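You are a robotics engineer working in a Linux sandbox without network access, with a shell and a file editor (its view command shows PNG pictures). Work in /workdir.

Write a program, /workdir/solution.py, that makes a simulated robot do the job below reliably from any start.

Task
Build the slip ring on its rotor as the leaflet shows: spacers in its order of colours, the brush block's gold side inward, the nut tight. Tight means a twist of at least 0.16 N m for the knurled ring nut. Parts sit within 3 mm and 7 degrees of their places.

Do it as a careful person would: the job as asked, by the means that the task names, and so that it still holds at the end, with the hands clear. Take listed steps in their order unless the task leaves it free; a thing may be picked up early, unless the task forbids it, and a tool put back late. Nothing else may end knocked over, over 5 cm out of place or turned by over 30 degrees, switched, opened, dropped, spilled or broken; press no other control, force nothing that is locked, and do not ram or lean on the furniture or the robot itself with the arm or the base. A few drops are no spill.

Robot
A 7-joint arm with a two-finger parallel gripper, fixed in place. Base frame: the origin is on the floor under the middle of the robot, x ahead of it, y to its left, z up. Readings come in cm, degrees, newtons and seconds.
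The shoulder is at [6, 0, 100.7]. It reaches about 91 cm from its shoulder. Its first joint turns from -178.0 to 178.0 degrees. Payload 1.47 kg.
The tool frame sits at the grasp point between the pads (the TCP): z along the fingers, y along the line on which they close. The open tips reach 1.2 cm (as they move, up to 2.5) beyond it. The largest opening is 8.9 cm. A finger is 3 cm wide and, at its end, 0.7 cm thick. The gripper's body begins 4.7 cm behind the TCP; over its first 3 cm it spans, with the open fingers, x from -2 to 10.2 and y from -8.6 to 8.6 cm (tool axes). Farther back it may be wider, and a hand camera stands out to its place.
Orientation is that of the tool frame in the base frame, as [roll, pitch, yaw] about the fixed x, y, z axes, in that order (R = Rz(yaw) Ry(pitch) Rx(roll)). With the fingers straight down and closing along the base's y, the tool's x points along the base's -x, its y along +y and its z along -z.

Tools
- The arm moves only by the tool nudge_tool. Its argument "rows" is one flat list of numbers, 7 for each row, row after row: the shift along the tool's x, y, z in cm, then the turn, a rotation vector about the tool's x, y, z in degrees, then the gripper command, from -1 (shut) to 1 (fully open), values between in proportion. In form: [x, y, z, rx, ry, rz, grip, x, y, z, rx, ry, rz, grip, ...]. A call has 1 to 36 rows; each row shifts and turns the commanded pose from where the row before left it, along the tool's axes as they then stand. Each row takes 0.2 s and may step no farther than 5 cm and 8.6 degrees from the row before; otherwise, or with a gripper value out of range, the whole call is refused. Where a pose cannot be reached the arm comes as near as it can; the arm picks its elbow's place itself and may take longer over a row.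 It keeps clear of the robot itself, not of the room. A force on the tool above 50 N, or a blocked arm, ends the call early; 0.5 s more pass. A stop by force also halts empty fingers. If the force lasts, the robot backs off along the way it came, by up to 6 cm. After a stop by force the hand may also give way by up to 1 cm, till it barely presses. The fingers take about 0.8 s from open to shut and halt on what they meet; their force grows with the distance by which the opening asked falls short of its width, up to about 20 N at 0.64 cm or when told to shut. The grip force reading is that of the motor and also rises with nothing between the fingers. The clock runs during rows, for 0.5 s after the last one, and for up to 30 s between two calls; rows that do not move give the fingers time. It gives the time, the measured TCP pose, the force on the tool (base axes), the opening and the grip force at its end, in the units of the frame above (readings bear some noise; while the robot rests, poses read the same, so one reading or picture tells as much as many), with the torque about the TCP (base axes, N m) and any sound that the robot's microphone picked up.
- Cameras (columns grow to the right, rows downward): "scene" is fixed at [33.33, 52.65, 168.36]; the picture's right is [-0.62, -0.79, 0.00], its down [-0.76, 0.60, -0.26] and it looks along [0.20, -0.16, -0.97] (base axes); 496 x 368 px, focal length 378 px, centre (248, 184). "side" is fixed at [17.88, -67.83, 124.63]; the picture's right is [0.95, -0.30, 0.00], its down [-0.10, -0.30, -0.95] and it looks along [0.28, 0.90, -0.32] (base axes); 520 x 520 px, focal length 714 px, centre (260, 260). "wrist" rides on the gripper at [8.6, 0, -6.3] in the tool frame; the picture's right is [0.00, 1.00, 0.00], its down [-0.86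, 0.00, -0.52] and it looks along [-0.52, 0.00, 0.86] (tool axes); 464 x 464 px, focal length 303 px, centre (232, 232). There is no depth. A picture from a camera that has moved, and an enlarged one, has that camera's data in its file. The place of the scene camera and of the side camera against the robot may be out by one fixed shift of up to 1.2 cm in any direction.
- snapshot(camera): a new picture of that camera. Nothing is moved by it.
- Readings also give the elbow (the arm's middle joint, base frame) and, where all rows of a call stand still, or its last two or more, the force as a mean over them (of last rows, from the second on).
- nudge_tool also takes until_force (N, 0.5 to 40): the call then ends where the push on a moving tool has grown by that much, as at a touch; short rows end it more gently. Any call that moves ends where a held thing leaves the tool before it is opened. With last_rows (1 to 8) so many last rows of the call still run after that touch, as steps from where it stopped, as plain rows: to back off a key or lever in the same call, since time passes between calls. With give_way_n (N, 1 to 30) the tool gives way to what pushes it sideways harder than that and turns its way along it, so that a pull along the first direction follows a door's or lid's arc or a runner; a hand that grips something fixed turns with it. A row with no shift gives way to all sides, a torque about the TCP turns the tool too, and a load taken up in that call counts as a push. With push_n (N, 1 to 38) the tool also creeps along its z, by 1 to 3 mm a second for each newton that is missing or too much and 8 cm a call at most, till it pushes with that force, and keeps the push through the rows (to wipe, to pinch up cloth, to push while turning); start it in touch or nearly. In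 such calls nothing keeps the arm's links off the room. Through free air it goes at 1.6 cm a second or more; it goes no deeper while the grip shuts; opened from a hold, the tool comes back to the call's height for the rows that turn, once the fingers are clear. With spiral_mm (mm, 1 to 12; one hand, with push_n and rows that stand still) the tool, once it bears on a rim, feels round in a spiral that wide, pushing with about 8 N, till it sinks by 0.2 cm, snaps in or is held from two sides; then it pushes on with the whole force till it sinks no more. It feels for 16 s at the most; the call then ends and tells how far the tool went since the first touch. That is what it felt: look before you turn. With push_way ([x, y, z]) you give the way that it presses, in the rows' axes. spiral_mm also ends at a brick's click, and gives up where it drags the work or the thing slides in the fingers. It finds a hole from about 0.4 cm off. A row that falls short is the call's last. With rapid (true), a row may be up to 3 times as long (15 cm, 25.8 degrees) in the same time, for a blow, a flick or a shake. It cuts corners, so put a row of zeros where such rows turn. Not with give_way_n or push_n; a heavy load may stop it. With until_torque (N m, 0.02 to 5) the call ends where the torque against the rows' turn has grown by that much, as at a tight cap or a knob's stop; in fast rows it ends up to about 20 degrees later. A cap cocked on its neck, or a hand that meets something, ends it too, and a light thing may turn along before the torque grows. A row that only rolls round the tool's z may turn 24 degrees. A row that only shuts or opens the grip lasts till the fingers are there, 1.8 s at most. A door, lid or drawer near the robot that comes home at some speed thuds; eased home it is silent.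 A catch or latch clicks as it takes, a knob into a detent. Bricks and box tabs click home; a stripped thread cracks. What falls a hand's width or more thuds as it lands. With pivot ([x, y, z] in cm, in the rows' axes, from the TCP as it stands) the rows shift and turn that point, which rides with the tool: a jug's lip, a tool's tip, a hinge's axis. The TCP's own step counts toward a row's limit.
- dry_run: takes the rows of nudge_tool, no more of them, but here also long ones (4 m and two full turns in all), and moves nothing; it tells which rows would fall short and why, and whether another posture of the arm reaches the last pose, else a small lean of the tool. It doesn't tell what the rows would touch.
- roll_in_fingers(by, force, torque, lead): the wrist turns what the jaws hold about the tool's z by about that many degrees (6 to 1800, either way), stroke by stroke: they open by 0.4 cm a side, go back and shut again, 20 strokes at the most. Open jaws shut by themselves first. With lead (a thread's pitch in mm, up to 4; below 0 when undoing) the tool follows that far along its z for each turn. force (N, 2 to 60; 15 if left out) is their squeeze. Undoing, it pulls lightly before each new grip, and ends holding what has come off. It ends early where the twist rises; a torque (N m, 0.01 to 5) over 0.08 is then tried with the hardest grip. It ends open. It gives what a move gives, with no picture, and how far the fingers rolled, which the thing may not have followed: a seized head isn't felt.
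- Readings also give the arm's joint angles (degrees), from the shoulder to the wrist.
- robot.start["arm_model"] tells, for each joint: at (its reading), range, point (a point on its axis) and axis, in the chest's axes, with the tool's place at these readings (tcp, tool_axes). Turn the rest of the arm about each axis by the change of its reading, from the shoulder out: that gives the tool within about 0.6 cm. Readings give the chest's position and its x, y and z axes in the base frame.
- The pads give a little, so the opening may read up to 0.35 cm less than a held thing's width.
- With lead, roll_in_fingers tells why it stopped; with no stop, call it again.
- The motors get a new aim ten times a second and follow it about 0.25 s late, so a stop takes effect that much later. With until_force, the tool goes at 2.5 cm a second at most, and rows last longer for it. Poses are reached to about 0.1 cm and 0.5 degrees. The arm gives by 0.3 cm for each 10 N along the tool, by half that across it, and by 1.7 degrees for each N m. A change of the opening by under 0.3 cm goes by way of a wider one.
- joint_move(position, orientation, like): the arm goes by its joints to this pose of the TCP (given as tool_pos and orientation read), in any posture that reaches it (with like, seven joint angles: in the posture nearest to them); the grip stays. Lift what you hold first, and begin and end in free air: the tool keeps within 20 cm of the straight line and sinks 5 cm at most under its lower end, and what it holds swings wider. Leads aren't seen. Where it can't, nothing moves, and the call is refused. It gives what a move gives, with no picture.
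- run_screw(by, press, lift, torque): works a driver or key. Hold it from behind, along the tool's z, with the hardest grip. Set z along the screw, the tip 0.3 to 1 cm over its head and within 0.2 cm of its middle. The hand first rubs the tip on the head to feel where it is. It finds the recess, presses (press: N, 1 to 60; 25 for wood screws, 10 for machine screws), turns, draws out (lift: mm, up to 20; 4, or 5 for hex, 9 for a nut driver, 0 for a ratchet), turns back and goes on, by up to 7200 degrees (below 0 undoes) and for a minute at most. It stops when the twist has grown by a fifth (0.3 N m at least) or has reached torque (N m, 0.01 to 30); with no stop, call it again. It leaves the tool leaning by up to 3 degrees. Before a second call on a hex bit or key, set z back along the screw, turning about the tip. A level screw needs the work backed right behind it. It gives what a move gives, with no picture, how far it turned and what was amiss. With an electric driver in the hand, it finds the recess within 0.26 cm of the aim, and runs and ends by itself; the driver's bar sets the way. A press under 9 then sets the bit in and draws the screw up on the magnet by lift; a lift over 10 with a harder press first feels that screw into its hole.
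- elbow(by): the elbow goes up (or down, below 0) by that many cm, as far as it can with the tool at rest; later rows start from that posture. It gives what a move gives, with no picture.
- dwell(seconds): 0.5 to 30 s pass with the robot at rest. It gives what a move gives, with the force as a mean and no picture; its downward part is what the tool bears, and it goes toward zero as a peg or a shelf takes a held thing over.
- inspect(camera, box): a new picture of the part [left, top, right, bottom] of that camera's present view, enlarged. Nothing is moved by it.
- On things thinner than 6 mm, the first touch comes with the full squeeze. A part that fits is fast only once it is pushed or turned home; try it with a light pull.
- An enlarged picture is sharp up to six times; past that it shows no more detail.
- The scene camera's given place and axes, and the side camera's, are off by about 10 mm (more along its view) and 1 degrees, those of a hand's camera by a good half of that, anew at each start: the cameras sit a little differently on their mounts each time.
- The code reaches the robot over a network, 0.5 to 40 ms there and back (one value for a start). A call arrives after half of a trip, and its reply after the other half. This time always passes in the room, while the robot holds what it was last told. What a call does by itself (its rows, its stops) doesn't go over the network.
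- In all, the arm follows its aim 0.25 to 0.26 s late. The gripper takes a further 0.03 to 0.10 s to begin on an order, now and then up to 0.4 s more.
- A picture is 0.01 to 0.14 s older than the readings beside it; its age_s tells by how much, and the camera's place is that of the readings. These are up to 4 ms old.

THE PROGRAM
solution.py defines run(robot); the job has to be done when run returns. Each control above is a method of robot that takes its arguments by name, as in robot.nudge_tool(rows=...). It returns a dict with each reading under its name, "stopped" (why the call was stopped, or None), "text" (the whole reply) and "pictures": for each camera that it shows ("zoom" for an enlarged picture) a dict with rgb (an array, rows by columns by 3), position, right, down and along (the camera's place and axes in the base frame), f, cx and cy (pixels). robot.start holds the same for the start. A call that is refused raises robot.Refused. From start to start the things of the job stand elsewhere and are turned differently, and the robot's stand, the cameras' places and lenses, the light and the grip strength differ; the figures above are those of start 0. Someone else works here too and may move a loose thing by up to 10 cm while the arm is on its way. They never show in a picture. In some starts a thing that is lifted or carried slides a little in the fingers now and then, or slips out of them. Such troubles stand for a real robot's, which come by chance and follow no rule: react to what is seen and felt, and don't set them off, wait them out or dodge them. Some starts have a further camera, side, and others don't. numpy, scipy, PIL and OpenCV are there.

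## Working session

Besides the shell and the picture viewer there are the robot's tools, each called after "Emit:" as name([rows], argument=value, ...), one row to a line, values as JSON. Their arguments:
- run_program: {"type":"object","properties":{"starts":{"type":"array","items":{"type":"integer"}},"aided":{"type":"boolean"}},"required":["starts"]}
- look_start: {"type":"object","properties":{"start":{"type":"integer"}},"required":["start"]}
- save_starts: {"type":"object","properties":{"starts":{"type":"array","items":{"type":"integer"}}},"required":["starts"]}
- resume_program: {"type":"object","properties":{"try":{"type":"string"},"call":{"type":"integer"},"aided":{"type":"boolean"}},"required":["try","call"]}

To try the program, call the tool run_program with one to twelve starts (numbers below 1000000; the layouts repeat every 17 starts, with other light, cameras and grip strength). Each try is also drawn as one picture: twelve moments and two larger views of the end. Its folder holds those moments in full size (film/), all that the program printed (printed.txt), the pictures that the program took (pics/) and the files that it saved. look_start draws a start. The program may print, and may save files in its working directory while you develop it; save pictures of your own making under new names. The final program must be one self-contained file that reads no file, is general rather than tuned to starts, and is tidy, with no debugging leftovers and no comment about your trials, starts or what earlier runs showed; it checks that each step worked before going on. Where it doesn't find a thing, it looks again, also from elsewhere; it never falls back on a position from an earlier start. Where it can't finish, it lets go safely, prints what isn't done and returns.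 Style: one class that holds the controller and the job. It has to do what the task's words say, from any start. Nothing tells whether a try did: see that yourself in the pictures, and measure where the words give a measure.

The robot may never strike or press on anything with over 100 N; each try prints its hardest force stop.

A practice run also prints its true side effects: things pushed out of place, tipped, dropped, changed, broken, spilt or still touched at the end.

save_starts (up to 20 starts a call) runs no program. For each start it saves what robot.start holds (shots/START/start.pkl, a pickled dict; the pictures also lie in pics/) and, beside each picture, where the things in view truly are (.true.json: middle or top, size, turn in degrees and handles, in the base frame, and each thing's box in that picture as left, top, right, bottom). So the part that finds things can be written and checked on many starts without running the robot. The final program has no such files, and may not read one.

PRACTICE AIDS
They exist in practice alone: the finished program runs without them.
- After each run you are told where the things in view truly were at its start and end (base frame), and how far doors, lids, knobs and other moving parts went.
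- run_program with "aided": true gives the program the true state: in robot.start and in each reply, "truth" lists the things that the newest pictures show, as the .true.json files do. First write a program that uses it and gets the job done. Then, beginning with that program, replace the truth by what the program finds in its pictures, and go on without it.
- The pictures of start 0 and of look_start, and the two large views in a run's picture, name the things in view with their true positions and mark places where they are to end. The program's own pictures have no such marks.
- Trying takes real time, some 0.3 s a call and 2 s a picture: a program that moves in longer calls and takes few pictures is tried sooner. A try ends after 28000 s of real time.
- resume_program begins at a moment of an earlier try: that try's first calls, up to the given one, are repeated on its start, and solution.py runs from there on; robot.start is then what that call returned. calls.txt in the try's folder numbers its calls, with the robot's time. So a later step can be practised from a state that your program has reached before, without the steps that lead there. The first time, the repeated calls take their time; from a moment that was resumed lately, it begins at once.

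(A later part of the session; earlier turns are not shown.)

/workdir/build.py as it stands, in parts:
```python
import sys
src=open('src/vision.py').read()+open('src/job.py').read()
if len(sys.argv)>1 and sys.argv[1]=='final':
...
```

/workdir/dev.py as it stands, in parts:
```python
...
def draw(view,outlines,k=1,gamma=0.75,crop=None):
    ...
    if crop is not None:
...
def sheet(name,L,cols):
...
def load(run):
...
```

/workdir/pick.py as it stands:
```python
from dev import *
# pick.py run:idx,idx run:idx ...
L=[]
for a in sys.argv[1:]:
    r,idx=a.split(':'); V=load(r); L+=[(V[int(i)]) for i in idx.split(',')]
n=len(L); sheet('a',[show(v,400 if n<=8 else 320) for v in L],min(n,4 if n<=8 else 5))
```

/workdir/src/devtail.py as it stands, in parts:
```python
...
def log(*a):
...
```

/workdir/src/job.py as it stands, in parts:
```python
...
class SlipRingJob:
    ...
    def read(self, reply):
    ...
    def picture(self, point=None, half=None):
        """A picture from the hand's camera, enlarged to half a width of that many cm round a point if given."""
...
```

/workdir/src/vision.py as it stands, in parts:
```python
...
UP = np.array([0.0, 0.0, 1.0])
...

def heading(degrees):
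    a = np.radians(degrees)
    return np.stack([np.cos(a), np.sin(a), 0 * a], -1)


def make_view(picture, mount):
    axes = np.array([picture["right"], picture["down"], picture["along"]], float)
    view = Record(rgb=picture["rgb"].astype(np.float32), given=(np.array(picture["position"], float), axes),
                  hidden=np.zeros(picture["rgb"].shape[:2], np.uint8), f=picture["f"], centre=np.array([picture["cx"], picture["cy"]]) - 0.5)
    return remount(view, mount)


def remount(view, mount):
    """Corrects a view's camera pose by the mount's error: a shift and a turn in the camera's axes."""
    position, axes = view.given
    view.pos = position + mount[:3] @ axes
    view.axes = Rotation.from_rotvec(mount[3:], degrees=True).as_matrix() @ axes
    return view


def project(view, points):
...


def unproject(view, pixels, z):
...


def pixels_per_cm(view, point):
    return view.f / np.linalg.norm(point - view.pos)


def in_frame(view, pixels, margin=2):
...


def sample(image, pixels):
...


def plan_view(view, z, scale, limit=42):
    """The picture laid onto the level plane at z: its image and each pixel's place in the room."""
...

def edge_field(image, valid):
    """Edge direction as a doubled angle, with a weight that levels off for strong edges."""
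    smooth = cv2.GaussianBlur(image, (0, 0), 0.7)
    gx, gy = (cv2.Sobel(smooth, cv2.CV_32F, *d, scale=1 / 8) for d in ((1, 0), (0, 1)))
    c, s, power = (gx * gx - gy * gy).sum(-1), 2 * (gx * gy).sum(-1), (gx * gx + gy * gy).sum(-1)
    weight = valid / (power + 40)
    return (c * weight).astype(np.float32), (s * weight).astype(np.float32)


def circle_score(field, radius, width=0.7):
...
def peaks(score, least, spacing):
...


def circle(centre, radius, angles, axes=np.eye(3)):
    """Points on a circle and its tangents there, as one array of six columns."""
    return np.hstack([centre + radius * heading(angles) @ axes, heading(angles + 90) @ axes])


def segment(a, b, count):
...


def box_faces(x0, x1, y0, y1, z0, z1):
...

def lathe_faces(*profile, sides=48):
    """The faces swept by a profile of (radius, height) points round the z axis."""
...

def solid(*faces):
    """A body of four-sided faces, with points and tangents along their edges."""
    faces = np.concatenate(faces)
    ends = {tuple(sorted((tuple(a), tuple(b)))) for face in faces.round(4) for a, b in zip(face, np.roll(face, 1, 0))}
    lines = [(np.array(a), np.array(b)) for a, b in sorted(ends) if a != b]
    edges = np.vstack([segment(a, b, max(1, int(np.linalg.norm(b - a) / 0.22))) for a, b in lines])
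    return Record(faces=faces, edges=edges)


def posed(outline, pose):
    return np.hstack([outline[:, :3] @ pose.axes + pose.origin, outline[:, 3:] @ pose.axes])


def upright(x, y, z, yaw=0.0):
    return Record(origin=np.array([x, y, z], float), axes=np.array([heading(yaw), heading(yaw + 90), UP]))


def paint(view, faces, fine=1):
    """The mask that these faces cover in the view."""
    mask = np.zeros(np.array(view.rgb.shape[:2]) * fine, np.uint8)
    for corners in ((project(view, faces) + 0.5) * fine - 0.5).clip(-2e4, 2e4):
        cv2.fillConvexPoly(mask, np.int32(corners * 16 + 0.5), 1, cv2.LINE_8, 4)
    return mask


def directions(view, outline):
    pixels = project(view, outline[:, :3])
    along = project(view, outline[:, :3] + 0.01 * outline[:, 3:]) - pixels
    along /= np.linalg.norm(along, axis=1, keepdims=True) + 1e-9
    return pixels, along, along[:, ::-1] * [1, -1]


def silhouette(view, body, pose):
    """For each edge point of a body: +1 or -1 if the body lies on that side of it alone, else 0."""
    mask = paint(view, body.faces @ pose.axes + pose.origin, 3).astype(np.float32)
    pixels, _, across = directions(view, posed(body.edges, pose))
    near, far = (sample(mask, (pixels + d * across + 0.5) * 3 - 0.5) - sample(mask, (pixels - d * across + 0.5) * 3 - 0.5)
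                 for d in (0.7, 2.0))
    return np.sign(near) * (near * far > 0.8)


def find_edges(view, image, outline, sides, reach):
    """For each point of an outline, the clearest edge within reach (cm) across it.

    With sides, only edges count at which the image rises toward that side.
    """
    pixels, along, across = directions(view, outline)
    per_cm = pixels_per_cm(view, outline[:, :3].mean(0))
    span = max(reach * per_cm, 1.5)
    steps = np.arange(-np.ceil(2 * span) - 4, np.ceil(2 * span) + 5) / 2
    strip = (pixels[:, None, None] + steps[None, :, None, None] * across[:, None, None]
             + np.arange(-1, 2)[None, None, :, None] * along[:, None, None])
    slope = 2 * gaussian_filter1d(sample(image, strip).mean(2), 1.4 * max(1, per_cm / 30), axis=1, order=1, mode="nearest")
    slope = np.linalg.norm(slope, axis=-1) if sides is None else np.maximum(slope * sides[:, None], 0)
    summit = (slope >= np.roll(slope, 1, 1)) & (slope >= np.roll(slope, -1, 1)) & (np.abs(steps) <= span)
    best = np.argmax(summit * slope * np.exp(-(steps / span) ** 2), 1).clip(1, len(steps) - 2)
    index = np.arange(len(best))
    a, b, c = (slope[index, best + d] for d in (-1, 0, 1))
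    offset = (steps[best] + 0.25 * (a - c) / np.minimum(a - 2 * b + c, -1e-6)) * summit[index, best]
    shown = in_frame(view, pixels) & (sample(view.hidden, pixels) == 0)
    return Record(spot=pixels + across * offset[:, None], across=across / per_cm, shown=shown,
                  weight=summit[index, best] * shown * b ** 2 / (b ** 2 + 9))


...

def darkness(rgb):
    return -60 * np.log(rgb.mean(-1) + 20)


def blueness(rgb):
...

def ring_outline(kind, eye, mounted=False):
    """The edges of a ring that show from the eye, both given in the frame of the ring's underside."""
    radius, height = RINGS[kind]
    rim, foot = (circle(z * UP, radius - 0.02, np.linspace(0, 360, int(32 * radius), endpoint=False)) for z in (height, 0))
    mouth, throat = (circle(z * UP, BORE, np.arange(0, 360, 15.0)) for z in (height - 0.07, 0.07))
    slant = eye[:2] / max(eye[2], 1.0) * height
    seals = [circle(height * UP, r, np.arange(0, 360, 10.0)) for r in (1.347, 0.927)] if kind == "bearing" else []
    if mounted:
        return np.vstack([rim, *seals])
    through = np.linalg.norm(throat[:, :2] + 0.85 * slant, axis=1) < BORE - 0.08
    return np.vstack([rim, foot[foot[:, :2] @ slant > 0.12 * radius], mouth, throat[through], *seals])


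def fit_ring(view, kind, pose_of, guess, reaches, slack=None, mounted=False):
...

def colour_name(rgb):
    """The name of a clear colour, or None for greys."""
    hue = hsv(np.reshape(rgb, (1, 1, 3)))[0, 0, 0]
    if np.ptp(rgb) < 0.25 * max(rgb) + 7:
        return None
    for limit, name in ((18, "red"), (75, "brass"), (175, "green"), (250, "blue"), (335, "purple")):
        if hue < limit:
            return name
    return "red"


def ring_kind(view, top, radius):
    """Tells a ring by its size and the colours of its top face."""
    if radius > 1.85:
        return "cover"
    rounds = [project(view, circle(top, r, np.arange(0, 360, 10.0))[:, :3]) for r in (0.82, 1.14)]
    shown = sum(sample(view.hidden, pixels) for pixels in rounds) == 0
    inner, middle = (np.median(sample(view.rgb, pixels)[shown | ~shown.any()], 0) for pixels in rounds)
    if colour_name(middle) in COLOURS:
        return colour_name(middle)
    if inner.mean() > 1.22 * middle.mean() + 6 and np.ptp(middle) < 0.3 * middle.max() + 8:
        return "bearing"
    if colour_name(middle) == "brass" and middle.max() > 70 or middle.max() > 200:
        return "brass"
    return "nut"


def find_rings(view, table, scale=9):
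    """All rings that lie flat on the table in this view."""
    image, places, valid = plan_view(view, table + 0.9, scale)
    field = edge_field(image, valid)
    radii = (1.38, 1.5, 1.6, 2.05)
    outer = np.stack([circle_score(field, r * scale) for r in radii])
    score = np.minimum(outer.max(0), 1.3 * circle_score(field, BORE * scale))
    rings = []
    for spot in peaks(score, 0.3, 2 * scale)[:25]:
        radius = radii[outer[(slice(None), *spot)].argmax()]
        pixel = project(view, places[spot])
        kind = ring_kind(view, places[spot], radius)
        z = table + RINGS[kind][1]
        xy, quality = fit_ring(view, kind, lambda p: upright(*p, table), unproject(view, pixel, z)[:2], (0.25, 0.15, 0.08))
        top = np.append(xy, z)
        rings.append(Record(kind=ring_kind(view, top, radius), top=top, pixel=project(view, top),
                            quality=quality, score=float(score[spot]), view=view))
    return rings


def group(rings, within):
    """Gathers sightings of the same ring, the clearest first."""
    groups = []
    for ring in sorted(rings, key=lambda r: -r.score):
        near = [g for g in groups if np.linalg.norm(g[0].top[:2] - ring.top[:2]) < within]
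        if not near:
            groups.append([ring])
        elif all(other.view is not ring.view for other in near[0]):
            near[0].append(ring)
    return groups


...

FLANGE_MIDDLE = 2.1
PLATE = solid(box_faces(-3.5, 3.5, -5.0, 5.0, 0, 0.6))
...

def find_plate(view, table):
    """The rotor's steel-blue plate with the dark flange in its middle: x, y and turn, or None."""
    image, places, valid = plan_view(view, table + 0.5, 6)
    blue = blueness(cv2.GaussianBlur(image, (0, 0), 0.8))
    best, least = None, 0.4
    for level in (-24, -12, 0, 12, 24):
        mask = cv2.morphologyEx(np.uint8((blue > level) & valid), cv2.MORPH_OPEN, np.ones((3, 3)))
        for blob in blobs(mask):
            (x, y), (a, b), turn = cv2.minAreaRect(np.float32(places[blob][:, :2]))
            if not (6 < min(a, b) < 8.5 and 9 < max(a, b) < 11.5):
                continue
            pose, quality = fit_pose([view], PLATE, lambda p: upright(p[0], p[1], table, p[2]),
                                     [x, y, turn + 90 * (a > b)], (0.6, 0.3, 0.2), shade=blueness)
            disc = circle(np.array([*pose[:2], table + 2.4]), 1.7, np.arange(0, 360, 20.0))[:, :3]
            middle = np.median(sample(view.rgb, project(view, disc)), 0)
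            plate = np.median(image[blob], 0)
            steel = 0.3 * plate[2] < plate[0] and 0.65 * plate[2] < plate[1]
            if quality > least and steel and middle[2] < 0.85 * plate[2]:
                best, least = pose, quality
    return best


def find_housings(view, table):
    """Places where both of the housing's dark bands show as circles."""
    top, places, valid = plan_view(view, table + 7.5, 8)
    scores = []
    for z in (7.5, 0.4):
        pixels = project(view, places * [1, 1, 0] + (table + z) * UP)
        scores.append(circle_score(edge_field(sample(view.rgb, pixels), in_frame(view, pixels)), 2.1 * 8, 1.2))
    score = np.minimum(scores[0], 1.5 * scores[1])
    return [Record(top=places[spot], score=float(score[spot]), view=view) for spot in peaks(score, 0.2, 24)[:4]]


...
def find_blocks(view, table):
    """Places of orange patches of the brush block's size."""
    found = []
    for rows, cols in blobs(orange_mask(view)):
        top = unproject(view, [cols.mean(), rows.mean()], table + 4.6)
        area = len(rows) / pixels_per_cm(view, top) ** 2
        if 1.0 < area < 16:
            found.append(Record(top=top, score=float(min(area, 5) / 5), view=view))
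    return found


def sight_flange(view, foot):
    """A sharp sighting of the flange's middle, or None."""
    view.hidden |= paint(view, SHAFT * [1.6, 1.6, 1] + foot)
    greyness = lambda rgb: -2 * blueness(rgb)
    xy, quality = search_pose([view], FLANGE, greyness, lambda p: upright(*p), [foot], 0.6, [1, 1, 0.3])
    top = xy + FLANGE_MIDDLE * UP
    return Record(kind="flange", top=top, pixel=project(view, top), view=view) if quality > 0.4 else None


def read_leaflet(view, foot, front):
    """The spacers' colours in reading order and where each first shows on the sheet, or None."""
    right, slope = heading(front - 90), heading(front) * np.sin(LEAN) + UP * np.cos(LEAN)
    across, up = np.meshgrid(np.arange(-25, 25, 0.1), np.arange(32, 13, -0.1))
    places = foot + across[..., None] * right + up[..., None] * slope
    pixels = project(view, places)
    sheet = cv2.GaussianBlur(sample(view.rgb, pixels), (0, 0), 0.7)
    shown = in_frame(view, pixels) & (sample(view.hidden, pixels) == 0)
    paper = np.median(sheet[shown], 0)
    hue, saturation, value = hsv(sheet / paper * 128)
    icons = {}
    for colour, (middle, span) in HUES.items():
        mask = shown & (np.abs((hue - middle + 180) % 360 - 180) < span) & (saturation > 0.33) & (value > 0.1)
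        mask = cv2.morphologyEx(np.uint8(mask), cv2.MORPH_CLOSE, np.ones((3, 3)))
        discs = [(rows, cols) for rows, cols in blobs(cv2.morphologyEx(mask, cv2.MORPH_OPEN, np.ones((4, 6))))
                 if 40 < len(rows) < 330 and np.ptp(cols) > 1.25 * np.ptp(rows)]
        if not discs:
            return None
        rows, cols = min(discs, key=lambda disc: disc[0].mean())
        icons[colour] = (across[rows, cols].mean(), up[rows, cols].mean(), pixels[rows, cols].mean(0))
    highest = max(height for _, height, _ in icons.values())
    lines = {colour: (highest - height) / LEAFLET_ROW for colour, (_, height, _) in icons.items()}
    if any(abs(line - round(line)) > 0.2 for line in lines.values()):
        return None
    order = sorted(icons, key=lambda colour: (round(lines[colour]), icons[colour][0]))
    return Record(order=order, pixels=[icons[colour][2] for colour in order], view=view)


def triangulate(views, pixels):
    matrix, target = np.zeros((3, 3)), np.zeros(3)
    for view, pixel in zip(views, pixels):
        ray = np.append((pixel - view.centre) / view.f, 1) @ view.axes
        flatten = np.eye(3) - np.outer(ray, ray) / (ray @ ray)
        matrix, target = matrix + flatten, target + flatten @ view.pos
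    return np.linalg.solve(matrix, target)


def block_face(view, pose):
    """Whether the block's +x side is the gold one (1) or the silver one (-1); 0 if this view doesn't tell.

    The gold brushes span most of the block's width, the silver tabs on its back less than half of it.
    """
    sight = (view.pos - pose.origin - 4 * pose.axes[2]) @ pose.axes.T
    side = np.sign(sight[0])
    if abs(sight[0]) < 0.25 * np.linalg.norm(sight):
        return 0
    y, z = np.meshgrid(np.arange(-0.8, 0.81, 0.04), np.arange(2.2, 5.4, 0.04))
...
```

View /workdir/v/a.png

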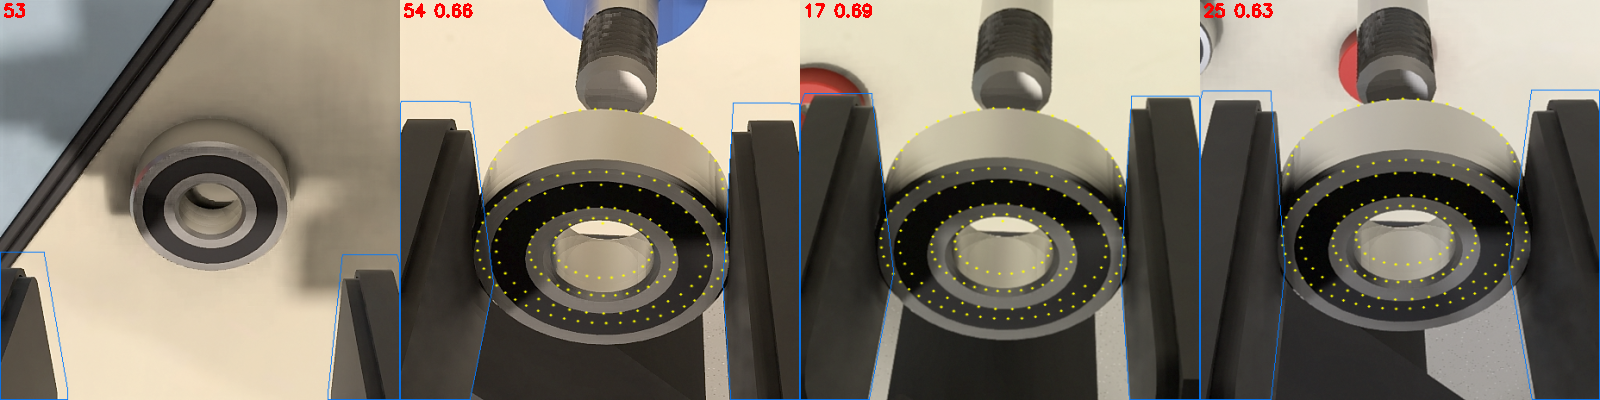

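```bash
cd /workdir && cat > t_held2.py <<'E'
from dev import *
L=[]
def held_pose(axes):
    def f(p):
        swing = Rotation.from_rotvec(axes[1] * p[4], degrees=True).as_matrix()
        return Record(origin=np.array(p[:3], float), axes=upright(0, 0, 0, p[3]).axes @ swing.T)
    return f
for a in sys.argv[1:]:
    r,i,kind=a.split(':'); v=load(r)[int(i)]; st=v.state
    h=st['held']; ax=st['axes']; tilt=np.degrees(np.arctan2(ax[0,2],-ax[2,2]))
    g=np.array([*(st['position']+h.origin@ax),0,tilt-h.tilt]); po=held_pose(ax); t0=time.time()
    R=[fit_ring(v,kind,po,g+[*(dx*ax[0]+d*ax[2]),0,s],(0.2,0.12,0.07,0.05),[.5,.5,.3,.01,10]) for d in (0,.25,.5) for s in range(-30,31,10) for dx in (-.3,0,.3)]
    p,q=max(R,key=lambda r:r[1]); P=po(p); print(a,'origin',ax@(p[:3]-g[:3]),'centre',ax@(p[:3]+0.5*P.axes[2]-g[:3]-0.5*UP),round(p[4]-g[4],1),round(q,2),np.sort([r[1] for r in R])[::-1][:12].round(2),time.time()-t0)
    o=posed(ring_outline(kind,P.axes@(v.pos-P.origin)),P)
    L.append(cv2.resize(draw(v,[o]),(400,400),interpolation=cv2.INTER_AREA))
sheet('a',L,len(L))
E
python3 t_held2.py 011_start1:54:bearing 011_start5:17:bearing 011_start7:25:bearing; grep -h "HELD" runs/011_start[2361]/log.txt | cut -c1-90; grep -B12 "^grasp" runs/011_start5/log.txt | cut -c1-150
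```

```text
011_start1:54:bearing origin [-0.411 -0.005 -0.012] centre [-0.42  -0.005 -0.012] 0.7 0.94 [0.94 0.68 0.65 0.64 0.57 0.49 0.49 0.47 0.47 0.47 0.47 0.45] 1.5950102806091309
011_start5:17:bearing origin [-0.479  0.003  0.071] centre [-0.479  0.003  0.071] 0.4 0.95 [0.95 0.69 0.68 0.66 0.53 0.52 0.52 0.51 0.5  0.5  0.5  0.48] 1.5522630214691162
011_start7:25:bearing origin [-0.289  0.042  0.038] centre [-0.294  0.042  0.038] 0.6 0.94 [0.94 0.94 0.73 0.68 0.58 0.57 0.57 0.52 0.49 0.48 0.48 0.47] 1.5469255447387695
HELD [ 0.   -0.01  2.63] moved [ 0.02 -0.01  0.  ] tilt 0.0 (+0.0) spin -0.0
HELD [-0.86 -0.03  2.75] moved [ 0.06 -0.03  0.  ] tilt 10.1 (+0.0) spin -0.0
HELD [-0.04 -0.03  2.51] moved [-0.03 -0.03  0.  ] tilt 0.2 (+0.0) spin -0.0
HELD [-0.06 -0.02  2.59] moved [-0.07 -0.02  0.  ] tilt 0.1 (+0.0) spin -0.0
HELD [-0.2  -0.03  2.65] moved [-0.13 -0.03  0.  ] tilt -0.1 (+0.0) spin -0.0
HELD [-0.09 -0.01  2.57] moved [-0.07 -0.01  0.  ] tilt -0.3 (+0.0) spin -0.0
HELD [-0.03 -0.02  2.58] moved [-0.04 -0.02  0.  ] tilt 0.2 (+0.0) spin -0.0
HELD [-0.16 -0.02  2.62] moved [-0.1  -0.02  0.  ] tilt -0.1 (+0.0) spin -0.0
HELD [-0.48 -0.03  3.1 ] moved [-0.61 -0.03  0.39] tilt -6.3 (-6.4) spin -0.0
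HELD [0.03 0.06 2.55] moved [-0.02  0.06  0.  ] tilt 0.0 (+0.0) spin -0.0
HELD [0.11 0.06 2.56] moved [0.03 0.06 0.  ] tilt -0.2 (+0.0) spin -0.0
HELD [0.02 0.06 2.59] moved [-0.05  0.06  0.  ] tilt -0.5 (+0.0) spin -0.0
HELD [0.   0.04 2.67] moved [-0.08  0.04  0.  ] tilt -0.4 (+0.0) spin -0.0
HELD [0.06 0.03 2.53] moved [-0.04  0.03  0.  ] tilt -0.1 (+0.0) spin -0.0
HELD [0.11 0.07 2.66] moved [-0.1   0.07  0.  ] tilt 0.1 (+0.0) spin -0.0
HELD [-0.09  0.06  2.54] moved [-0.14  0.06  0.  ] tilt 0.1 (+0.0) spin -0.0
HELD [0.11 0.04 2.51] moved [-0.05  0.04  0.  ] tilt -0.3 (+0.0) spin -0.0
HELD [0.16 0.09 2.53] moved [-0.02  0.09  0.  ] tilt 0.2 (+0.0) spin -0.0
HELD [-0.04  0.07  6.5 ] moved [ 0.15  0.07 -0.55] tilt 2.8 (+0.0) spin +2.4
HELD [0.68 0.02 6.95] moved [-0.14  0.02  0.  ] tilt -0.2 (+0.0) spin -0.4
HELD [-0.33  0.03  2.54] moved [-0.11  0.03  0.  ] tilt 0.1 (+0.0) spin -0.0
HELD [-0.12  0.06  2.91] moved [-0.09  0.06  0.  ] tilt 4.4 (+4.1) spin -0.0
HELD [-0.12 -0.01  2.54] moved [-0.03 -0.01  0.  ] tilt -0.3 (+0.0) spin -0.0
HELD [0.   0.04 2.52] moved [0.06 0.04 0.  ] tilt 0.1 (+0.0) spin -0.0
HELD [-0.02  0.06  2.65] moved [-0.02  0.06  0.  ] tilt -0.3 (+0.0) spin -0.0
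HELD [-0.08 -0.02  2.51] moved [-0.01 -0.02  0.  ] tilt -0.1 (+0.0) spin -0.0
HELD [-0.16  0.01  2.52] moved [-0.05  0.01  0.  ] tilt 0.2 (+0.0) spin -0.0
HELD [-0.04 -0.01  2.56] moved [-0.07 -0.01  0.  ] tilt -0.2 (+0.0) spin -0.0
HELD [0.02 0.02 2.71] moved [-0.06  0.02  0.  ] tilt 5.0 (+0.0) spin -0.0
HELD [0.03 0.01 2.56] moved [0.06 0.01 0.  ] tilt 0.2 (+0.0) spin -0.0
HELD [-0.06  0.03  2.6 ] moved [0.02 0.03 0.  ] tilt 0.0 (+0.0) spin -0.0
HELD [-0.23 -0.01  7.07] moved [-0.31 -0.01  0.  ] tilt 5.1 (+5.5) spin +3.2
HELD [0.78 0.03 6.96] moved [-0.08  0.03  0.  ] tilt 0.5 (+0.0) spin +0.4
HELD [ 0.02 -0.    2.48] moved [ 0.04 -0.    0.  ] tilt 0.3 (+0.0) spin -0.0
HELD [-0.17  0.04  2.88] moved [-0.03  0.04  0.  ] tilt 3.7 (+3.7) spin -0.0
HELD [ 0.1  -0.01  2.57] moved [ 0.05 -0.01  0.  ] tilt 0.5 (+0.0) spin -0.0
HELD [-1.02 -0.    2.68] moved [ 0. -0.  0.] tilt 14.7 (+0.0) spin -0.0
HELD [-0.01  0.01  2.55] moved [-0.    0.01  0.  ] tilt -0.2 (+0.0) spin -0.0
HELD [-0.07 -0.03  2.56] moved [-0.01 -0.03  0.  ] tilt 0.1 (+0.0) spin -0.0
HELD [ 0.03 -0.04  2.59] moved [-0.04 -0.04  0.  ] tilt -0.1 (+0.0) spin -0.0
HELD [ 0.12 -0.02  2.6 ] moved [ 0.03 -0.02  0.  ] tilt 0.0 (+0.0) spin -0.0
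HELD [ 0.09 -0.02  2.63] moved [-0.   -0.02  0.  ] tilt -0.1 (+0.0) spin -0.0
HELD [-0.1  -0.03  2.57] moved [-0.05 -0.03  0.  ] tilt 0.0 (+0.0) spin -0.0
HELD [-1.28 -0.03  2.66] moved [-0.02 -0.03  0.  ] tilt 19.8 (+0.0) spin -0.0
HELD [-0.01  0.02  7.15] moved [0.04 0.02 0.  ] tilt 0.0 (+0.0) spin -0.3
HELD [ 1.   -0.03  6.93] moved [-0.01 -0.03  0.  ] tilt -0.2 (+0.0) spin +0.7
HELD [-0.02  0.    2.63] moved [0.03 0.   0.  ] tilt 5.0 (+0.0) spin -0.0
HELD [ 0.38 -0.04  2.93] moved [ 0.08 -0.04  0.  ] tilt -0.1 (+0.0) spin -0.0
ring_grasp(<kind=bearing at=[41.6  52.39 73.89] score=6.43>) -> ([41.6  52.39 76.44], 65.81, 0)
  #29 nudge n27  t90.8 [41.68, 52.33, 90.13] [179.8, 0.1, 66.0] F[0.5, 0.5, 0.2] gap4.63 j[43, 37, 18, 78, -12, 67, -4]
  #30 snapshot view15
refind_ring(<kind=bearing at=[41.64 52.42 73.89] score=6.43>, <>, 12) -> 0.04
  #31 nudge n5  t93.9 [41.57, 52.45, 80.41] [179.8, 0.1, 66.0] F[0.3, 0.6, 0.0] gap4.63 j[43, 43, 17, 84, -14, 55, -2]
  #32 inspect view16
refind_ring(<kind=bearing at=[41.85 52.68 73.89] score=6.43>, <>, 2) -> 0.34
  #33 nudge n5 {'until_force': 5} t95.5 [41.75, 52.67, 77.9] [-179.7, -0.1, 65.5] F[0.2, 0.7, -0.4] gap4.63 j[43, 46, 16, 83, -14, 53, -2]
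  #34 nudge n1  t96.2 [41.84, 52.71, 77.67] [179.8, -0.1, 65.9] F[-0.3, 0.0, -0.2] gap4.63 j[44, 46, 16, 83, -15, 52, -2]
  #35 nudge n5 {'until_force': 5} t97.8 [41.83, 52.52, 76.41] [179.8, -0.1, 66.0] F[0.2, -0.9, -0.2] gap4.63 j[44, 47, 16, 84, -15, 51, -2]
lower([41.81 52.65 76.44], 65.81, 0) -> -0.03
  #36 nudge n1  t98.9 [41.87, 52.55, 76.49] [-179.8, -0.1, 66.0] F[0.3, 0.25, 1.42] gap3.21 j[44, 48, 16, 83, -15, 51, -2]
grasp(([41.81 52.65 76.44], 65.81, 0), 3.20, [41.85 52.68 73.89]) -> True
```

View /workdir/v/a.png

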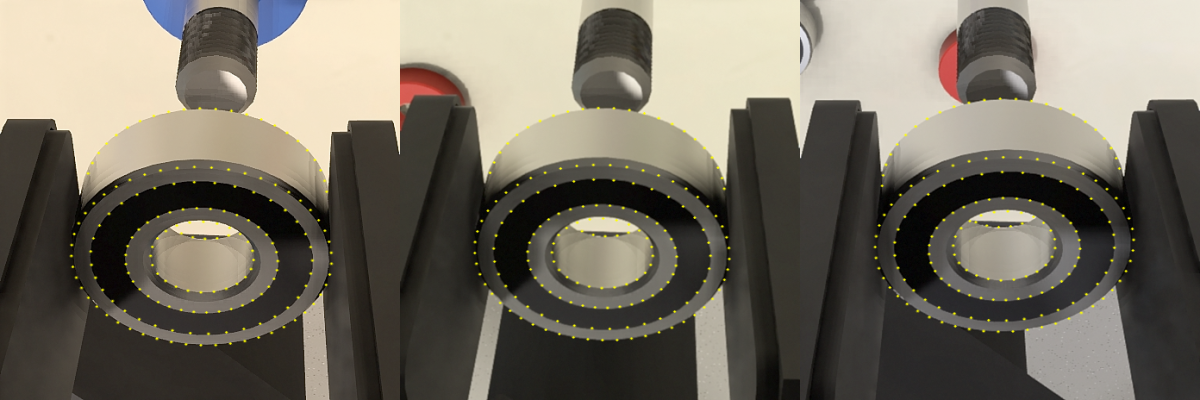

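```bash
cd /workdir && for s in 2 3 6; do grep -B3 "^HELD" runs/011_start$s/log.txt | grep -o "inspect view[0-9]*" | tail -4 | tr '\n' ' '; echo; done; sed -n 1,75p runs/011_start7/log.txt | grep -v "find_plate\|search_pose\|inspect\|snapshot" | sed -n 8,52p | cut -c1-215 | sed 's/ F\[[^]]*\]//; s/gap8.8. //'
```

```text
inspect view58 inspect view64 inspect view70 inspect view91 
inspect view59 inspect view65 inspect view71 inspect view75 
inspect view65 inspect view71 inspect view76 inspect view80 
sight_flange() -> <kind=flange top=[37.56 35.49 76.74]>
  #14 nudge n12  t18.9 [23.51, 29.34, 94.9] [179.7, 19.9, -157.0] j[56, -37, 10, 157, -10, 44, -132]
sight_flange() -> <kind=flange top=[37.19 34.67 76.42]>
  #17 nudge n36  t27.0 [33.82, 30.56, 93.28] [179.8, 4.0, -45.0] j[17, -9, 28, 132, 10, 57, 84]
  #18 nudge n9  t29.3 [36.29, 30.78, 92.92] [-179.9, -0.1, -106.7] j[11, -6, 34, 129, 4, 56, 149]
sight_flange() -> <kind=flange top=[37.65 34.45 76.7 ]>
  #21 nudge n11  t32.4 [48.15, 29.0, 97.18] [179.9, 10.1, -31.8] j[6, 13, 27, 102, 4, 72, 63]
sight_flange() -> <kind=flange top=[38.46 34.64 76.47]>
calibrate() -> ([-0.4   0.    1.07  0.39 -0.72  0.04], [37.9  34.98 73.99], 0.01)
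calibrate() -> ([-0.4  -0.02  1.1   0.41 -0.73  0.02], [37.9  34.98 73.98], 0.01)
  #24 nudge n34  t62.1 [31.62, 39.28, 109.18] [180.0, 30.0, -158.6] j[24, -24, 34, 126, -6, 50, -140]
read_leaflet() -> <order=(red, purple, green, blue)>
  #26 nudge n36  t70.0 [41.85, 27.71, 109.14] [180.0, 30.0, -48.9] j[-6, 0, 29, 100, 28, 91, 69]
  #27 nudge n10  t72.5 [44.7, 24.43, 109.21] [-180.0, 30.0, -118.4] j[-15, -28, 32, 126, 41, 60, 120]
read_leaflet() -> <order=(red, purple, green, blue)>
triangulate() -> [64.74 49.98 97.04]
triangulate() -> [71.78 42.77 97.04]
triangulate() -> [47.59 61.4  89.43]
triangulate() -> [54.62 54.21 89.44]
read_order() -> (red, purple, green, blue)
STOCK red [32.14 28.5 ] 7.4; purple [36.42 43.72] 7.3; block [54.81 37.03] 6.7; bearing [27.81 34.03] 6.3; blue [23.31 42.03] 5.9; bearing [41.1  47.77] 5.6; brass [22.09 49.59] 4.8; housing [41.09 19.36] 3.9; cover
ring_grasp(<kind=bearing at=[27.81 34.03 73.98] score=6.31>) -> ([27.81 34.03 76.54], 57.33, 0)
  #29 nudge n26  t91.3 [27.81, 34.21, 90.26] [-179.8, 0.1, 57.4] gap4.59 j[14, -10, 42, 136, 9, 52, -7]
refind_ring(<kind=bearing at=[27.81 34.05 73.98] score=6.31>, <>, 12) -> 0.02
  #31 nudge n5  t94.3 [27.76, 34.04, 80.55] [-179.9, -0.1, 57.3] gap4.59 j[14, 6, 43, 142, -7, 34, 5]
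refind_ring(<kind=bearing at=[27.81 34.05 73.98] score=6.31>, <>, 2) -> inf
ring_grasp(<kind=bearing at=[27.81 34.05 73.98] score=6.31>) -> ([27.81 34.05 76.54], 57.34, 0)
  #33 nudge n4  t95.7 [27.67, 33.97, 90.25] [-179.9, -0.2, 57.3] gap4.59 j[11, -11, 45, 137, 10, 52, -8]
  #34 elbow n0 {'by': 15} t96.5 [27.68, 34.0, 90.24] [-179.9, -0.2, 57.3] gap4.59 j[11, -11, 45, 137, 10, 52, -8] out of reach, approached as far as the arm can: row 1
  #35 nudge n1  t97.2 [27.85, 34.07, 90.23] [179.6, 0.1, 57.3] gap4.59 j[11, -11, 45, 136, 9, 52, -7]
refind_ring(<kind=bearing at=[27.82 34.06 73.98] score=6.31>, <>, 12) -> 0.00
  #37 nudge n5  t99.9 [27.78, 34.03, 80.54] [-179.9, 0.0, 57.2] gap4.59 j[11, 6, 46, 142, -8, 34, 6]
refind_ring(<kind=bearing at=[27.82 34.06 73.98] score=6.31>, <>, 2) -> inf
ring_grasp(<kind=bearing at=[27.82 34.06 73.98] score=6.31>) -> ([27.82 34.06 76.54], 57.34, 0)
  #39 nudge n4  t101.3 [27.83, 34.08, 90.35] [-179.9, -0.1, 57.3] gap4.59 j[11, -11, 45, 136, 10, 52, -8]
  #40 elbow n0 {'by': 15} t102.1 [27.85, 34.07, 90.32] [-179.9, 0.0, 57.2] gap4.59 j[11, -11, 45, 136, 10, 52, -8] out of reach, approached as far as the arm can: row 1
  #41 nudge n1  t102.8 [27.84, 34.07, 90.31] [-179.9, 0.0, 57.2] gap4.59 j[11, -11, 45, 136, 10, 52, -8]
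```

```bash
cd /workdir && python3 pick.py 011_start2:58,91 011_start3:59,75,74,71 011_start6:65 011_start7:16
```

```text
(no output)
```

View /workdir/v/a.png

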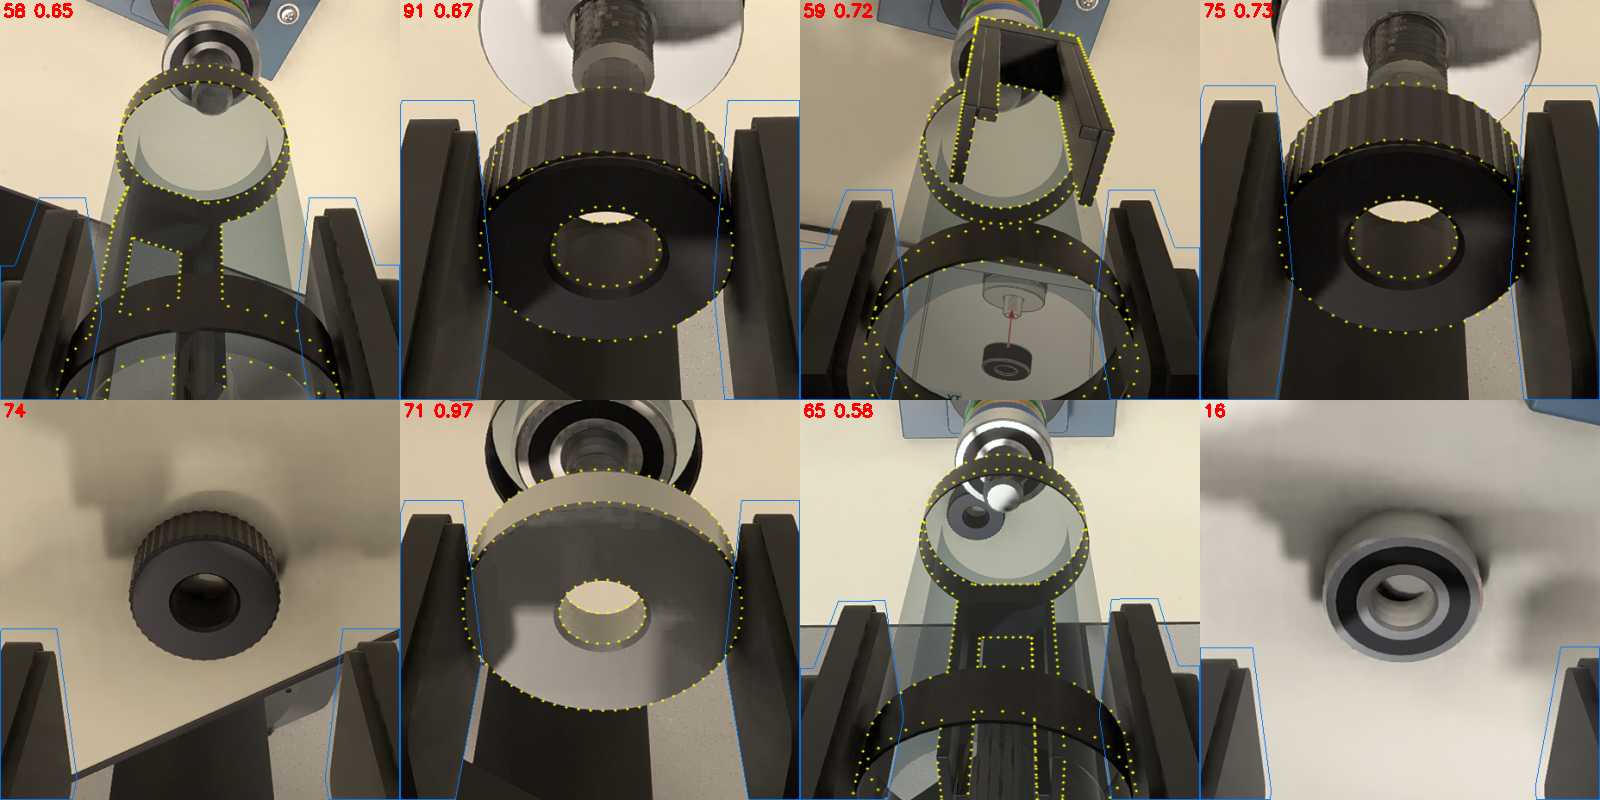

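```bash
cd /workdir && cp -r src src_old1 && python3 - <<'E'
s=open('src/vision.py').read()
def cut(a,b):
    i=s.index(a); j=s.index(b,i) if b else len(s); return s[i:j]
head='''"""Builds a slip ring on its rotor as the leaflet shows. Lengths are in cm, angles in degrees."""
from types import SimpleNamespace as Record

import cv2
import numpy as np
from scipy.ndimage import gaussian_filter1d, maximum_filter
from scipy.optimize import least_squares
from scipy.spatial.transform import Rotation

UP = np.array([0.0, 0.0, 1.0])

# The hand, with its camera's place and direction in the tool frame.
FULL_GAP = 8.9
CAMERA = np.array([8.6, 0.0, -6.3])
GAZE = np.array([-0.5176, 0.0, 0.8556])

# The kit: parts as (radius, height), the rotor's heights above the bench.
HUES = {"red": (357, 14), "purple": (290, 35), "green": (135, 40), "blue": (222, 25)}
RINGS = {"bearing": (1.6, 1.0), "brass": (1.4, 0.9), "cover": (2.05, 0.8), "nut": (1.5, 1.2),
         **{colour: (1.5, 0.8) for colour in HUES}}
SIZES = {**RINGS, "housing": (3.5, 7.9), "block": (1.2, 7.0), "stand": (2.8, 1.8)}
BORE = 0.63
HOUSING_HEIGHT = 7.9
BLOCK_HEIGHT = 6.6
POCKET = Record(out=2.6, floor=0.8, top=5.6)
FLANGE_MIDDLE = 2.1
FLANGE_TOP = 2.4
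SHAFT_TOP = 12.3
NUT_PITCH_MM = 1.0
NUT_TORQUE = 0.24

# The bench's rough height, which the calibration refines, and the leaflet's lean and line spacing.
BENCH = 74.0
LEAN = np.radians(30)
LEAFLET_ROW = 8.8


# Geometry

def wrap(degrees):
    return (degrees + 180) % 360 - 180


'''
out=head+cut("def heading","def make_view")+cut("def upright","def paint")+cut("def posed","def upright")+cut("def circle(","def solid")
out+="# Pictures\n\n"+'''def make_view(picture, mount):
    axes = np.array([picture["right"], picture["down"], picture["along"]], float)
    view = Record(rgb=picture["rgb"].astype(np.float32), hidden=np.zeros(picture["rgb"].shape[:2], np.uint8),
                  given=(np.array(picture["position"], float), axes), f=picture["f"],
                  centre=np.array([picture["cx"], picture["cy"]]) - 0.5)
    return remount(view, mount)


'''+cut("def remount","def pixels_per_cm")+cut("def triangulate","def block_face")+cut("def pixels_per_cm","def edge_field")+cut("def paint","def directions")
out+='''def shown(view, pixels):
    return in_frame(view, pixels) & (sample(view.hidden, pixels) == 0)


'''+cut("def hsv","def find_plate")+cut("def darkness","def ring_outline")+'''def tones(rgb):
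    return 24 * np.sqrt(rgb + 4)


# Shapes and the fitting of their poses

'''+cut("def directions","def silhouette")+'''def solid(shade, *faces):
    """A body of four-sided faces that is brighter than its surroundings in the map shade(rgb)."""
    faces = np.concatenate(faces)
    ends = {tuple(sorted((tuple(a), tuple(b)))) for face in faces.round(4) for a, b in zip(face, np.roll(face, 1, 0))}
    lines = [(np.array(a), np.array(b)) for a, b in sorted(ends) if a != b]
    edges = np.vstack([segment(a, b, max(1, int(np.linalg.norm(b - a) / 0.22))) for a, b in lines])

    def outline(view, pose):
        """The edge points on the silhouette, and on which side of each the body lies."""
        mask = paint(view, faces @ pose.axes + pose.origin, 3).astype(np.float32)
        pixels, _, across = directions(view, posed(edges, pose))
        near, far = (sample(mask, (pixels + d * across) * 3 + 1) - sample(mask, (pixels - d * across) * 3 + 1)
                     for d in (0.7, 2.0))
        keep = near * far > 0.8
        return edges[keep], np.sign(near[keep])

    return Record(outline=outline, shade=shade, pitch=0.2)


def ring_shape(kind, mounted=False):
    """A ring's circular edges, in the frame of its underside. On the shaft only its top face counts."""
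    radius, height = RINGS[kind]
    angles = np.linspace(0, 360, int(32 * radius), endpoint=False)
    rim, foot = (circle(z * UP, radius - 0.02, angles) for z in (height, 0))
    mouth, throat = (circle(z * UP, BORE, np.arange(0, 360, 15.0)) for z in (height - 0.07, 0.07))
    top = [rim] + [circle(height * UP, r, angles) for r in (1.347, 0.927) if kind == "bearing"]

    def outline(view, pose):
        eye = pose.axes @ (view.pos - pose.origin)
        slant = eye[:2] / max(eye[2], 1.0) * height
        facing = foot[:, :2] @ slant > 0.12 * radius
        through = np.linalg.norm(throat[:, :2] + 0.85 * slant, axis=1) < BORE - 0.08
        return np.vstack(top if mounted else [*top, foot[facing], mouth, throat[through]]), None

    return Record(outline=outline, shade=tones, pitch=0.08)


PLATE = solid(blueness, box_faces(-3.5, 3.5, -5.0, 5.0, 0, 0.6))
FLANGE = solid(lambda rgb: -2 * blueness(rgb), lathe_faces((0, 1.8), (2.7, 1.8), (2.7, 2.4), (0, 2.4), sides=64))
HOUSING = solid(darkness, lathe_faces((2.1, 0), (2.1, 0.8)), lathe_faces((2.1, 7.1), (2.1, 7.9)),
                box_faces(1.8, 3.3, 1.06, 1.26, 0, 5.6), box_faces(1.8, 3.3, -1.26, -1.06, 0, 5.6),
                box_faces(3.1, 3.3, 0.73, 1.26, 0, 5.6), box_faces(3.1, 3.3, -1.26, -0.73, 0, 5.6),
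                box_faces(1.9, 3.3, -1.26, 1.26, 0, POCKET.floor))
BLOCK = solid(orangeness, box_faces(-0.39, 0.39, -0.98, 0.98, 0, BLOCK_HEIGHT))
BLOCK_IN_STAND = solid(orangeness, box_faces(-0.39, 0.39, -0.98, 0.98, 1.4, BLOCK_HEIGHT))
BLOCK_IN_POCKET = solid(orangeness, box_faces(-0.39, 0.39, -0.98, 0.98, POCKET.top - POCKET.floor, BLOCK_HEIGHT))


def post(radius, low, high):
    return lathe_faces((0, low), (radius, low), (radius, high), (0, high), sides=20)


def find_edges(view, image, outline, sides, reach):
    """For each point of an outline, the clearest edge within reach (cm) across it.

    With sides, only edges count at which the image rises toward that side.
    """
    pixels, along, across = directions(view, outline)
    per_cm = pixels_per_cm(view, outline[:, :3].mean(0))
    span = max(reach * per_cm, 1.5)
    steps = np.arange(-np.ceil(2 * span) - 4, np.ceil(2 * span) + 5) / 2
    strip = (pixels[:, None, None] + steps[None, :, None, None] * across[:, None, None]
             + np.arange(-1, 2)[None, None, :, None] * along[:, None, None])
    profile = sample(image, strip).mean(2)
    slope = 2 * gaussian_filter1d(profile, 1.4 * max(1, per_cm / 30), axis=1, order=1, mode="nearest")
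    slope = np.linalg.norm(slope, axis=-1) if sides is None else np.maximum(slope * sides[:, None], 0)
    summit = (slope >= np.roll(slope, 1, 1)) & (slope >= np.roll(slope, -1, 1)) & (np.abs(steps) <= span)
    best = np.argmax(summit * slope * np.exp(-(steps / span) ** 2), 1).clip(1, len(steps) - 2)
    index = np.arange(len(best))
    a, b, c = (slope[index, best + d] for d in (-1, 0, 1))
    offset = (steps[best] + 0.25 * (a - c) / np.minimum(a - 2 * b + c, -1e-6)) * summit[index, best]
    visible = shown(view, pixels)
    return Record(spot=pixels + across * offset[:, None], across=across / per_cm, visible=visible,
                  weight=summit[index, best] * visible * b ** 2 / (b ** 2 + 9))


def fit_pose(views, shape, pose_of, guess, reaches, slack=None):
    """Fits the pose pose_of(parameters) of a shape to the edges in the views.

    Gives the parameters and the share of the visible outline that lies on an edge.
    """
    guess = x = np.array(guess, float)
    slack = np.full(len(x), 20.0) if slack is None else np.asarray(slack, float)
    images = [shape.shade(view.rgb) for view in views]
    for reach in reaches:
        found = []
        for view, image in zip(views, images):
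            outline, sides = shape.outline(view, pose_of(x))
            if len(outline):
                found.append((view, outline, find_edges(view, image, posed(outline, pose_of(x)), sides, reach)))
        visible = sum(edge.visible.sum() for _, _, edge in found)
        if visible < 12:
            return x, 0.0
        weight = np.concatenate([edge.weight for _, _, edge in found])

        def misses(p):
            pose = pose_of(p)
            return np.concatenate([((project(view, posed(outline, pose)[:, :3]) - edge.spot) * edge.across).sum(1)
                                   for view, outline, edge in found])

        miss = misses(x)
        jacobian = np.stack([(misses(x + d) - miss) / 1e-3 for d in 1e-3 * np.eye(len(x))], 1)
        step = np.zeros(len(x))
        for _ in range(6):
            w = weight / ((reach / 3) ** 2 + (miss + jacobian @ step) ** 2)
            step = -np.linalg.solve((jacobian.T * w) @ jacobian + np.diag(slack ** -2),
                                    (jacobian.T * w) @ miss + (x - guess) / slack ** 2)
        x = x + step
    return x, float((weight * (np.abs(miss + jacobian @ step) < max(0.6 * reach, 0.05))).sum() / visible)


def search_pose(views, shape, pose_of, seeds, spread, slack=None):
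    """Tries each seed at all level shifts up to spread, then fits the most promising ones."""
    count = round(spread / shape.pitch)
    steps = np.arange(-count, count + 1) * shape.pitch
    shifts = np.array([[dx, dy, 0] for dx in steps for dy in steps])
    images = [cv2.GaussianBlur(shape.shade(view.rgb), (0, 0), 1) for view in views]
    tried = []
    for seed in np.array(seeds, float):
        pose, contrasts = pose_of(seed), [np.zeros((len(shifts), 1))]
        for view, image in zip(views, images):
            outline, sides = shape.outline(view, pose)
            if len(outline) == 0:
                continue
            every = 1 + len(outline) // 200
            outline = posed(outline[::every], pose)
            step = directions(view, outline)[2] * max(1, 0.7 * shape.pitch * pixels_per_cm(view, pose.origin))
            pixels = project(view, outline[:, :3] + shifts[:, None])
            rise = sample(image, pixels + step) - sample(image, pixels - step)
            rise = np.linalg.norm(rise, axis=-1) if sides is None else rise * sides[::every]
            contrasts.append(shown(view, pixels) * np.tanh(rise / 30))
        scores = np.hstack(contrasts).mean(1)
        tried.append((scores.max(), np.concatenate([seed[:2] + shifts[scores.argmax(), :2], seed[2:]])))
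    reaches = np.maximum(shape.pitch * np.array([1.5, 1.0, 0.6, 0.4]), 0.05)
    fits = [fit_pose(views, shape, pose_of, start, reaches, slack) for _, start in sorted(tried, key=lambda t: -t[0])[:4]]
    return max(fits, key=lambda fit: fit[1])


def standing(p):
    return upright(*p)


# Finding things

'''+cut("def edge_field","def circle(")+cut("def colour_name","def ring_kind")+'''def ring_kind(view, top, radius):
    """Tells a ring by its size and the colours of its top face."""
    rounds = [project(view, circle(top, r, np.arange(0, 360, 10.0))[:, :3]) for r in (0.82, 1.14)]
    visible = shown(view, rounds[0]) & shown(view, rounds[1])
    inner, middle = (sample(view.rgb, pixels)[visible | ~visible.any()] for pixels in rounds)
    colour = np.median(middle, 0)
    if colour_name(colour) in HUES:
        return colour_name(colour)
    if np.median(inner.mean(1) - 1.22 * middle.mean(1)) > 6 and np.ptp(colour) < 0.3 * colour.max() + 8:
        return "bearing"
    if radius > 1.85:
        return "cover"
    if colour_name(colour) == "brass" and colour.max() > 55 or colour.max() > 200:
        return "brass"
    return "nut"


def find_rings(view, table, scale=9):
    """All rings that lie flat on the table in this view."""
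    image, places, valid = plan_view(view, table + 0.9, scale)
    field = edge_field(image, valid)
    radii = (1.38, 1.5, 1.6, 2.05)
    outer = np.stack([circle_score(field, r * scale) for r in radii])
    score = np.minimum(outer.max(0), 1.3 * circle_score(field, BORE * scale))
    rings = []
    for spot in peaks(score, 0.4, 2 * scale)[:25]:
        radius = radii[outer[(slice(None), *spot)].argmax()]
        kind = ring_kind(view, places[spot], radius)
        z = table + RINGS[kind][1]
        xy, _ = fit_pose([view], ring_shape(kind), lambda p: upright(*p, table),
                         unproject(view, project(view, places[spot]), z)[:2], (0.25, 0.15, 0.08))
        top = np.append(xy, z)
        rings.append(Record(kind=ring_kind(view, top, radius), top=top, pixel=project(view, top),
                            score=float(score[spot]), view=view))
    return rings


'''+cut("def find_plate","def sight_flange").replace(", shade=blueness","")+'''def sight_flange(view, foot):
    """A sharp sighting of the flange's middle, or None."""
    view.hidden |= paint(view, post(1.2, FLANGE_TOP, SHAFT_TOP) + foot)
    at, quality = search_pose([view], FLANGE, standing, [foot], 0.6, [1, 1, 0.3])
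    top = at + FLANGE_MIDDLE * UP
    return Record(kind="flange", top=top, pixel=project(view, top), view=view) if quality > 0.4 else None


'''+cut("def group","FLANGE_MIDDLE = 2.1")+cut("def read_leaflet","def triangulate")+cut("def block_face",None)
out=out.replace("""    shown = in_frame(view, pixels) & (sample(view.hidden, pixels) == 0)
    paper = np.median(sheet[shown], 0)""","""    visible = shown(view, pixels)
    if visible.mean() < 0.3:
        return None
    paper = np.median(sheet[visible], 0)""").replace("mask = shown & (np.abs","mask = visible & (np.abs").replace("& (sample(view.hidden, pixels) == 0)\n    widths","& shown(view, pixels)\n    widths")
out=out.replace("Record(top=places[spot], score","Record(kind=\"housing\", top=places[spot], score").replace("Record(top=top, score=float(min","Record(kind=\"block\", top=top, score=float(min")
open('src/vision.py','w').write(out)
E
cat > t_held.py <<'E'
from dev import *
import re,glob,os
def held_pose(axes):
    def f(p):
        swing = Rotation.from_rotvec(axes[1] * p[4], degrees=True).as_matrix()
        return Record(origin=np.array(p[:3], float), axes=upright(0, 0, 0, p[3]).axes @ swing.T)
    return f
H={};Tb={}
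for run in sys.argv[1:]:
  V=load(run); kind=None
  for l in open(f'runs/{run}/log.txt'):
    m=re.match(r'ring_grasp\(<kind=(\w+) at=\[([^\]]*)\]',l)
    if m: kind=m[1]; at=np.array(m[2].split(),float)
    if l.startswith('add_ring'): kind=None
    m=re.match(r'  #\d+ inspect view(\d+)',l)
    if m and kind:
        v=V[int(m[1])]; st=v.state; k='spacer' if kind in HUES else kind
        if st['held'] is not None:
            h=st['held']; ax=st['axes']; tilt=np.degrees(np.arctan2(ax[0,2],-ax[2,2]))
            g=np.array([*(st['position']+h.origin@ax),0,tilt-h.tilt]); po=held_pose(ax); t0=time.time()
            p,q=search_pose([v],ring_shape(kind),po,[g+[0,0,-d,0,s] for d in (0,.3,.6) for s in range(-24,25,8)],0.8,[.5,.5,.3,.01,10])
            H.setdefault(k,[]).append([*ax@(p[:3]-g[:3]),p[4]-g[4],q,time.time()-t0])
        elif st['position'][2]<84:
            p,q=search_pose([v],ring_shape(kind),lambda p:upright(*p,at[2]),[at[:2]],0.8); kk=ring_kind(v,np.append(p,at[2]+RINGS[kind][1]),RINGS[kind][0])
            Tb.setdefault(k,[]).append([np.linalg.norm(p-at[:2]),q])
            if kk!=kind: print(run,v.n,kind,kk)
for k in H: a=np.array(H[k]); print(k,len(a),'min',a.min(0),'med',np.median(a,0),'max',a.max(0)); a=np.array(Tb[k]); print('    table',a.min(0),a.max(0))
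E
python3 t_held.py 010_start0 010_start4 011_start1 011_start2 011_start3 011_start5 011_start6 011_start7
```

```text
010_start4 56 brass nut
bearing 13 min [-0.486 -0.034 -0.06   0.147  0.953  0.28 ] med [-0.056  0.022  0.039  0.449  0.972  0.289] max [0.074 0.088 0.108 0.752 0.978 0.322]
    table [0.008 0.849] [0.227 0.957]
spacer 23 min [-0.237 -0.036 -0.035 -1.981  0.943  0.231] med [-0.096  0.005  0.056 -1.496  0.959  0.262] max [ 0.098  0.066  0.218 -0.965  0.987  0.349]
    table [0.011 0.876] [1.013 0.976]
brass 19 min [ -0.782  -0.048  -0.029 -12.374   0.957   0.227] med [-0.131  0.017  0.107 -1.354  0.985  0.244] max [-0.062  0.063  0.202 -0.533  0.991  0.278]
    table [0.01  0.563] [1.229 0.989]
cover 4 min [-0.143 -0.022 -0.03  -1.1    0.946  0.261] med [-0.054 -0.001  0.057 -0.952  0.979  0.3  ] max [-0.007  0.035  0.142 -0.407  0.983  0.332]
    table [0.015 0.849] [0.217 0.947]
nut 4 min [-0.183 -0.047  0.108 -1.054  0.795  0.218] med [-0.155  0.027  0.133 -0.742  0.881  0.256] max [-0.107  0.051  0.25  -0.134  0.895  0.272]
    table [0.027 0.741] [0.214 0.982]
```

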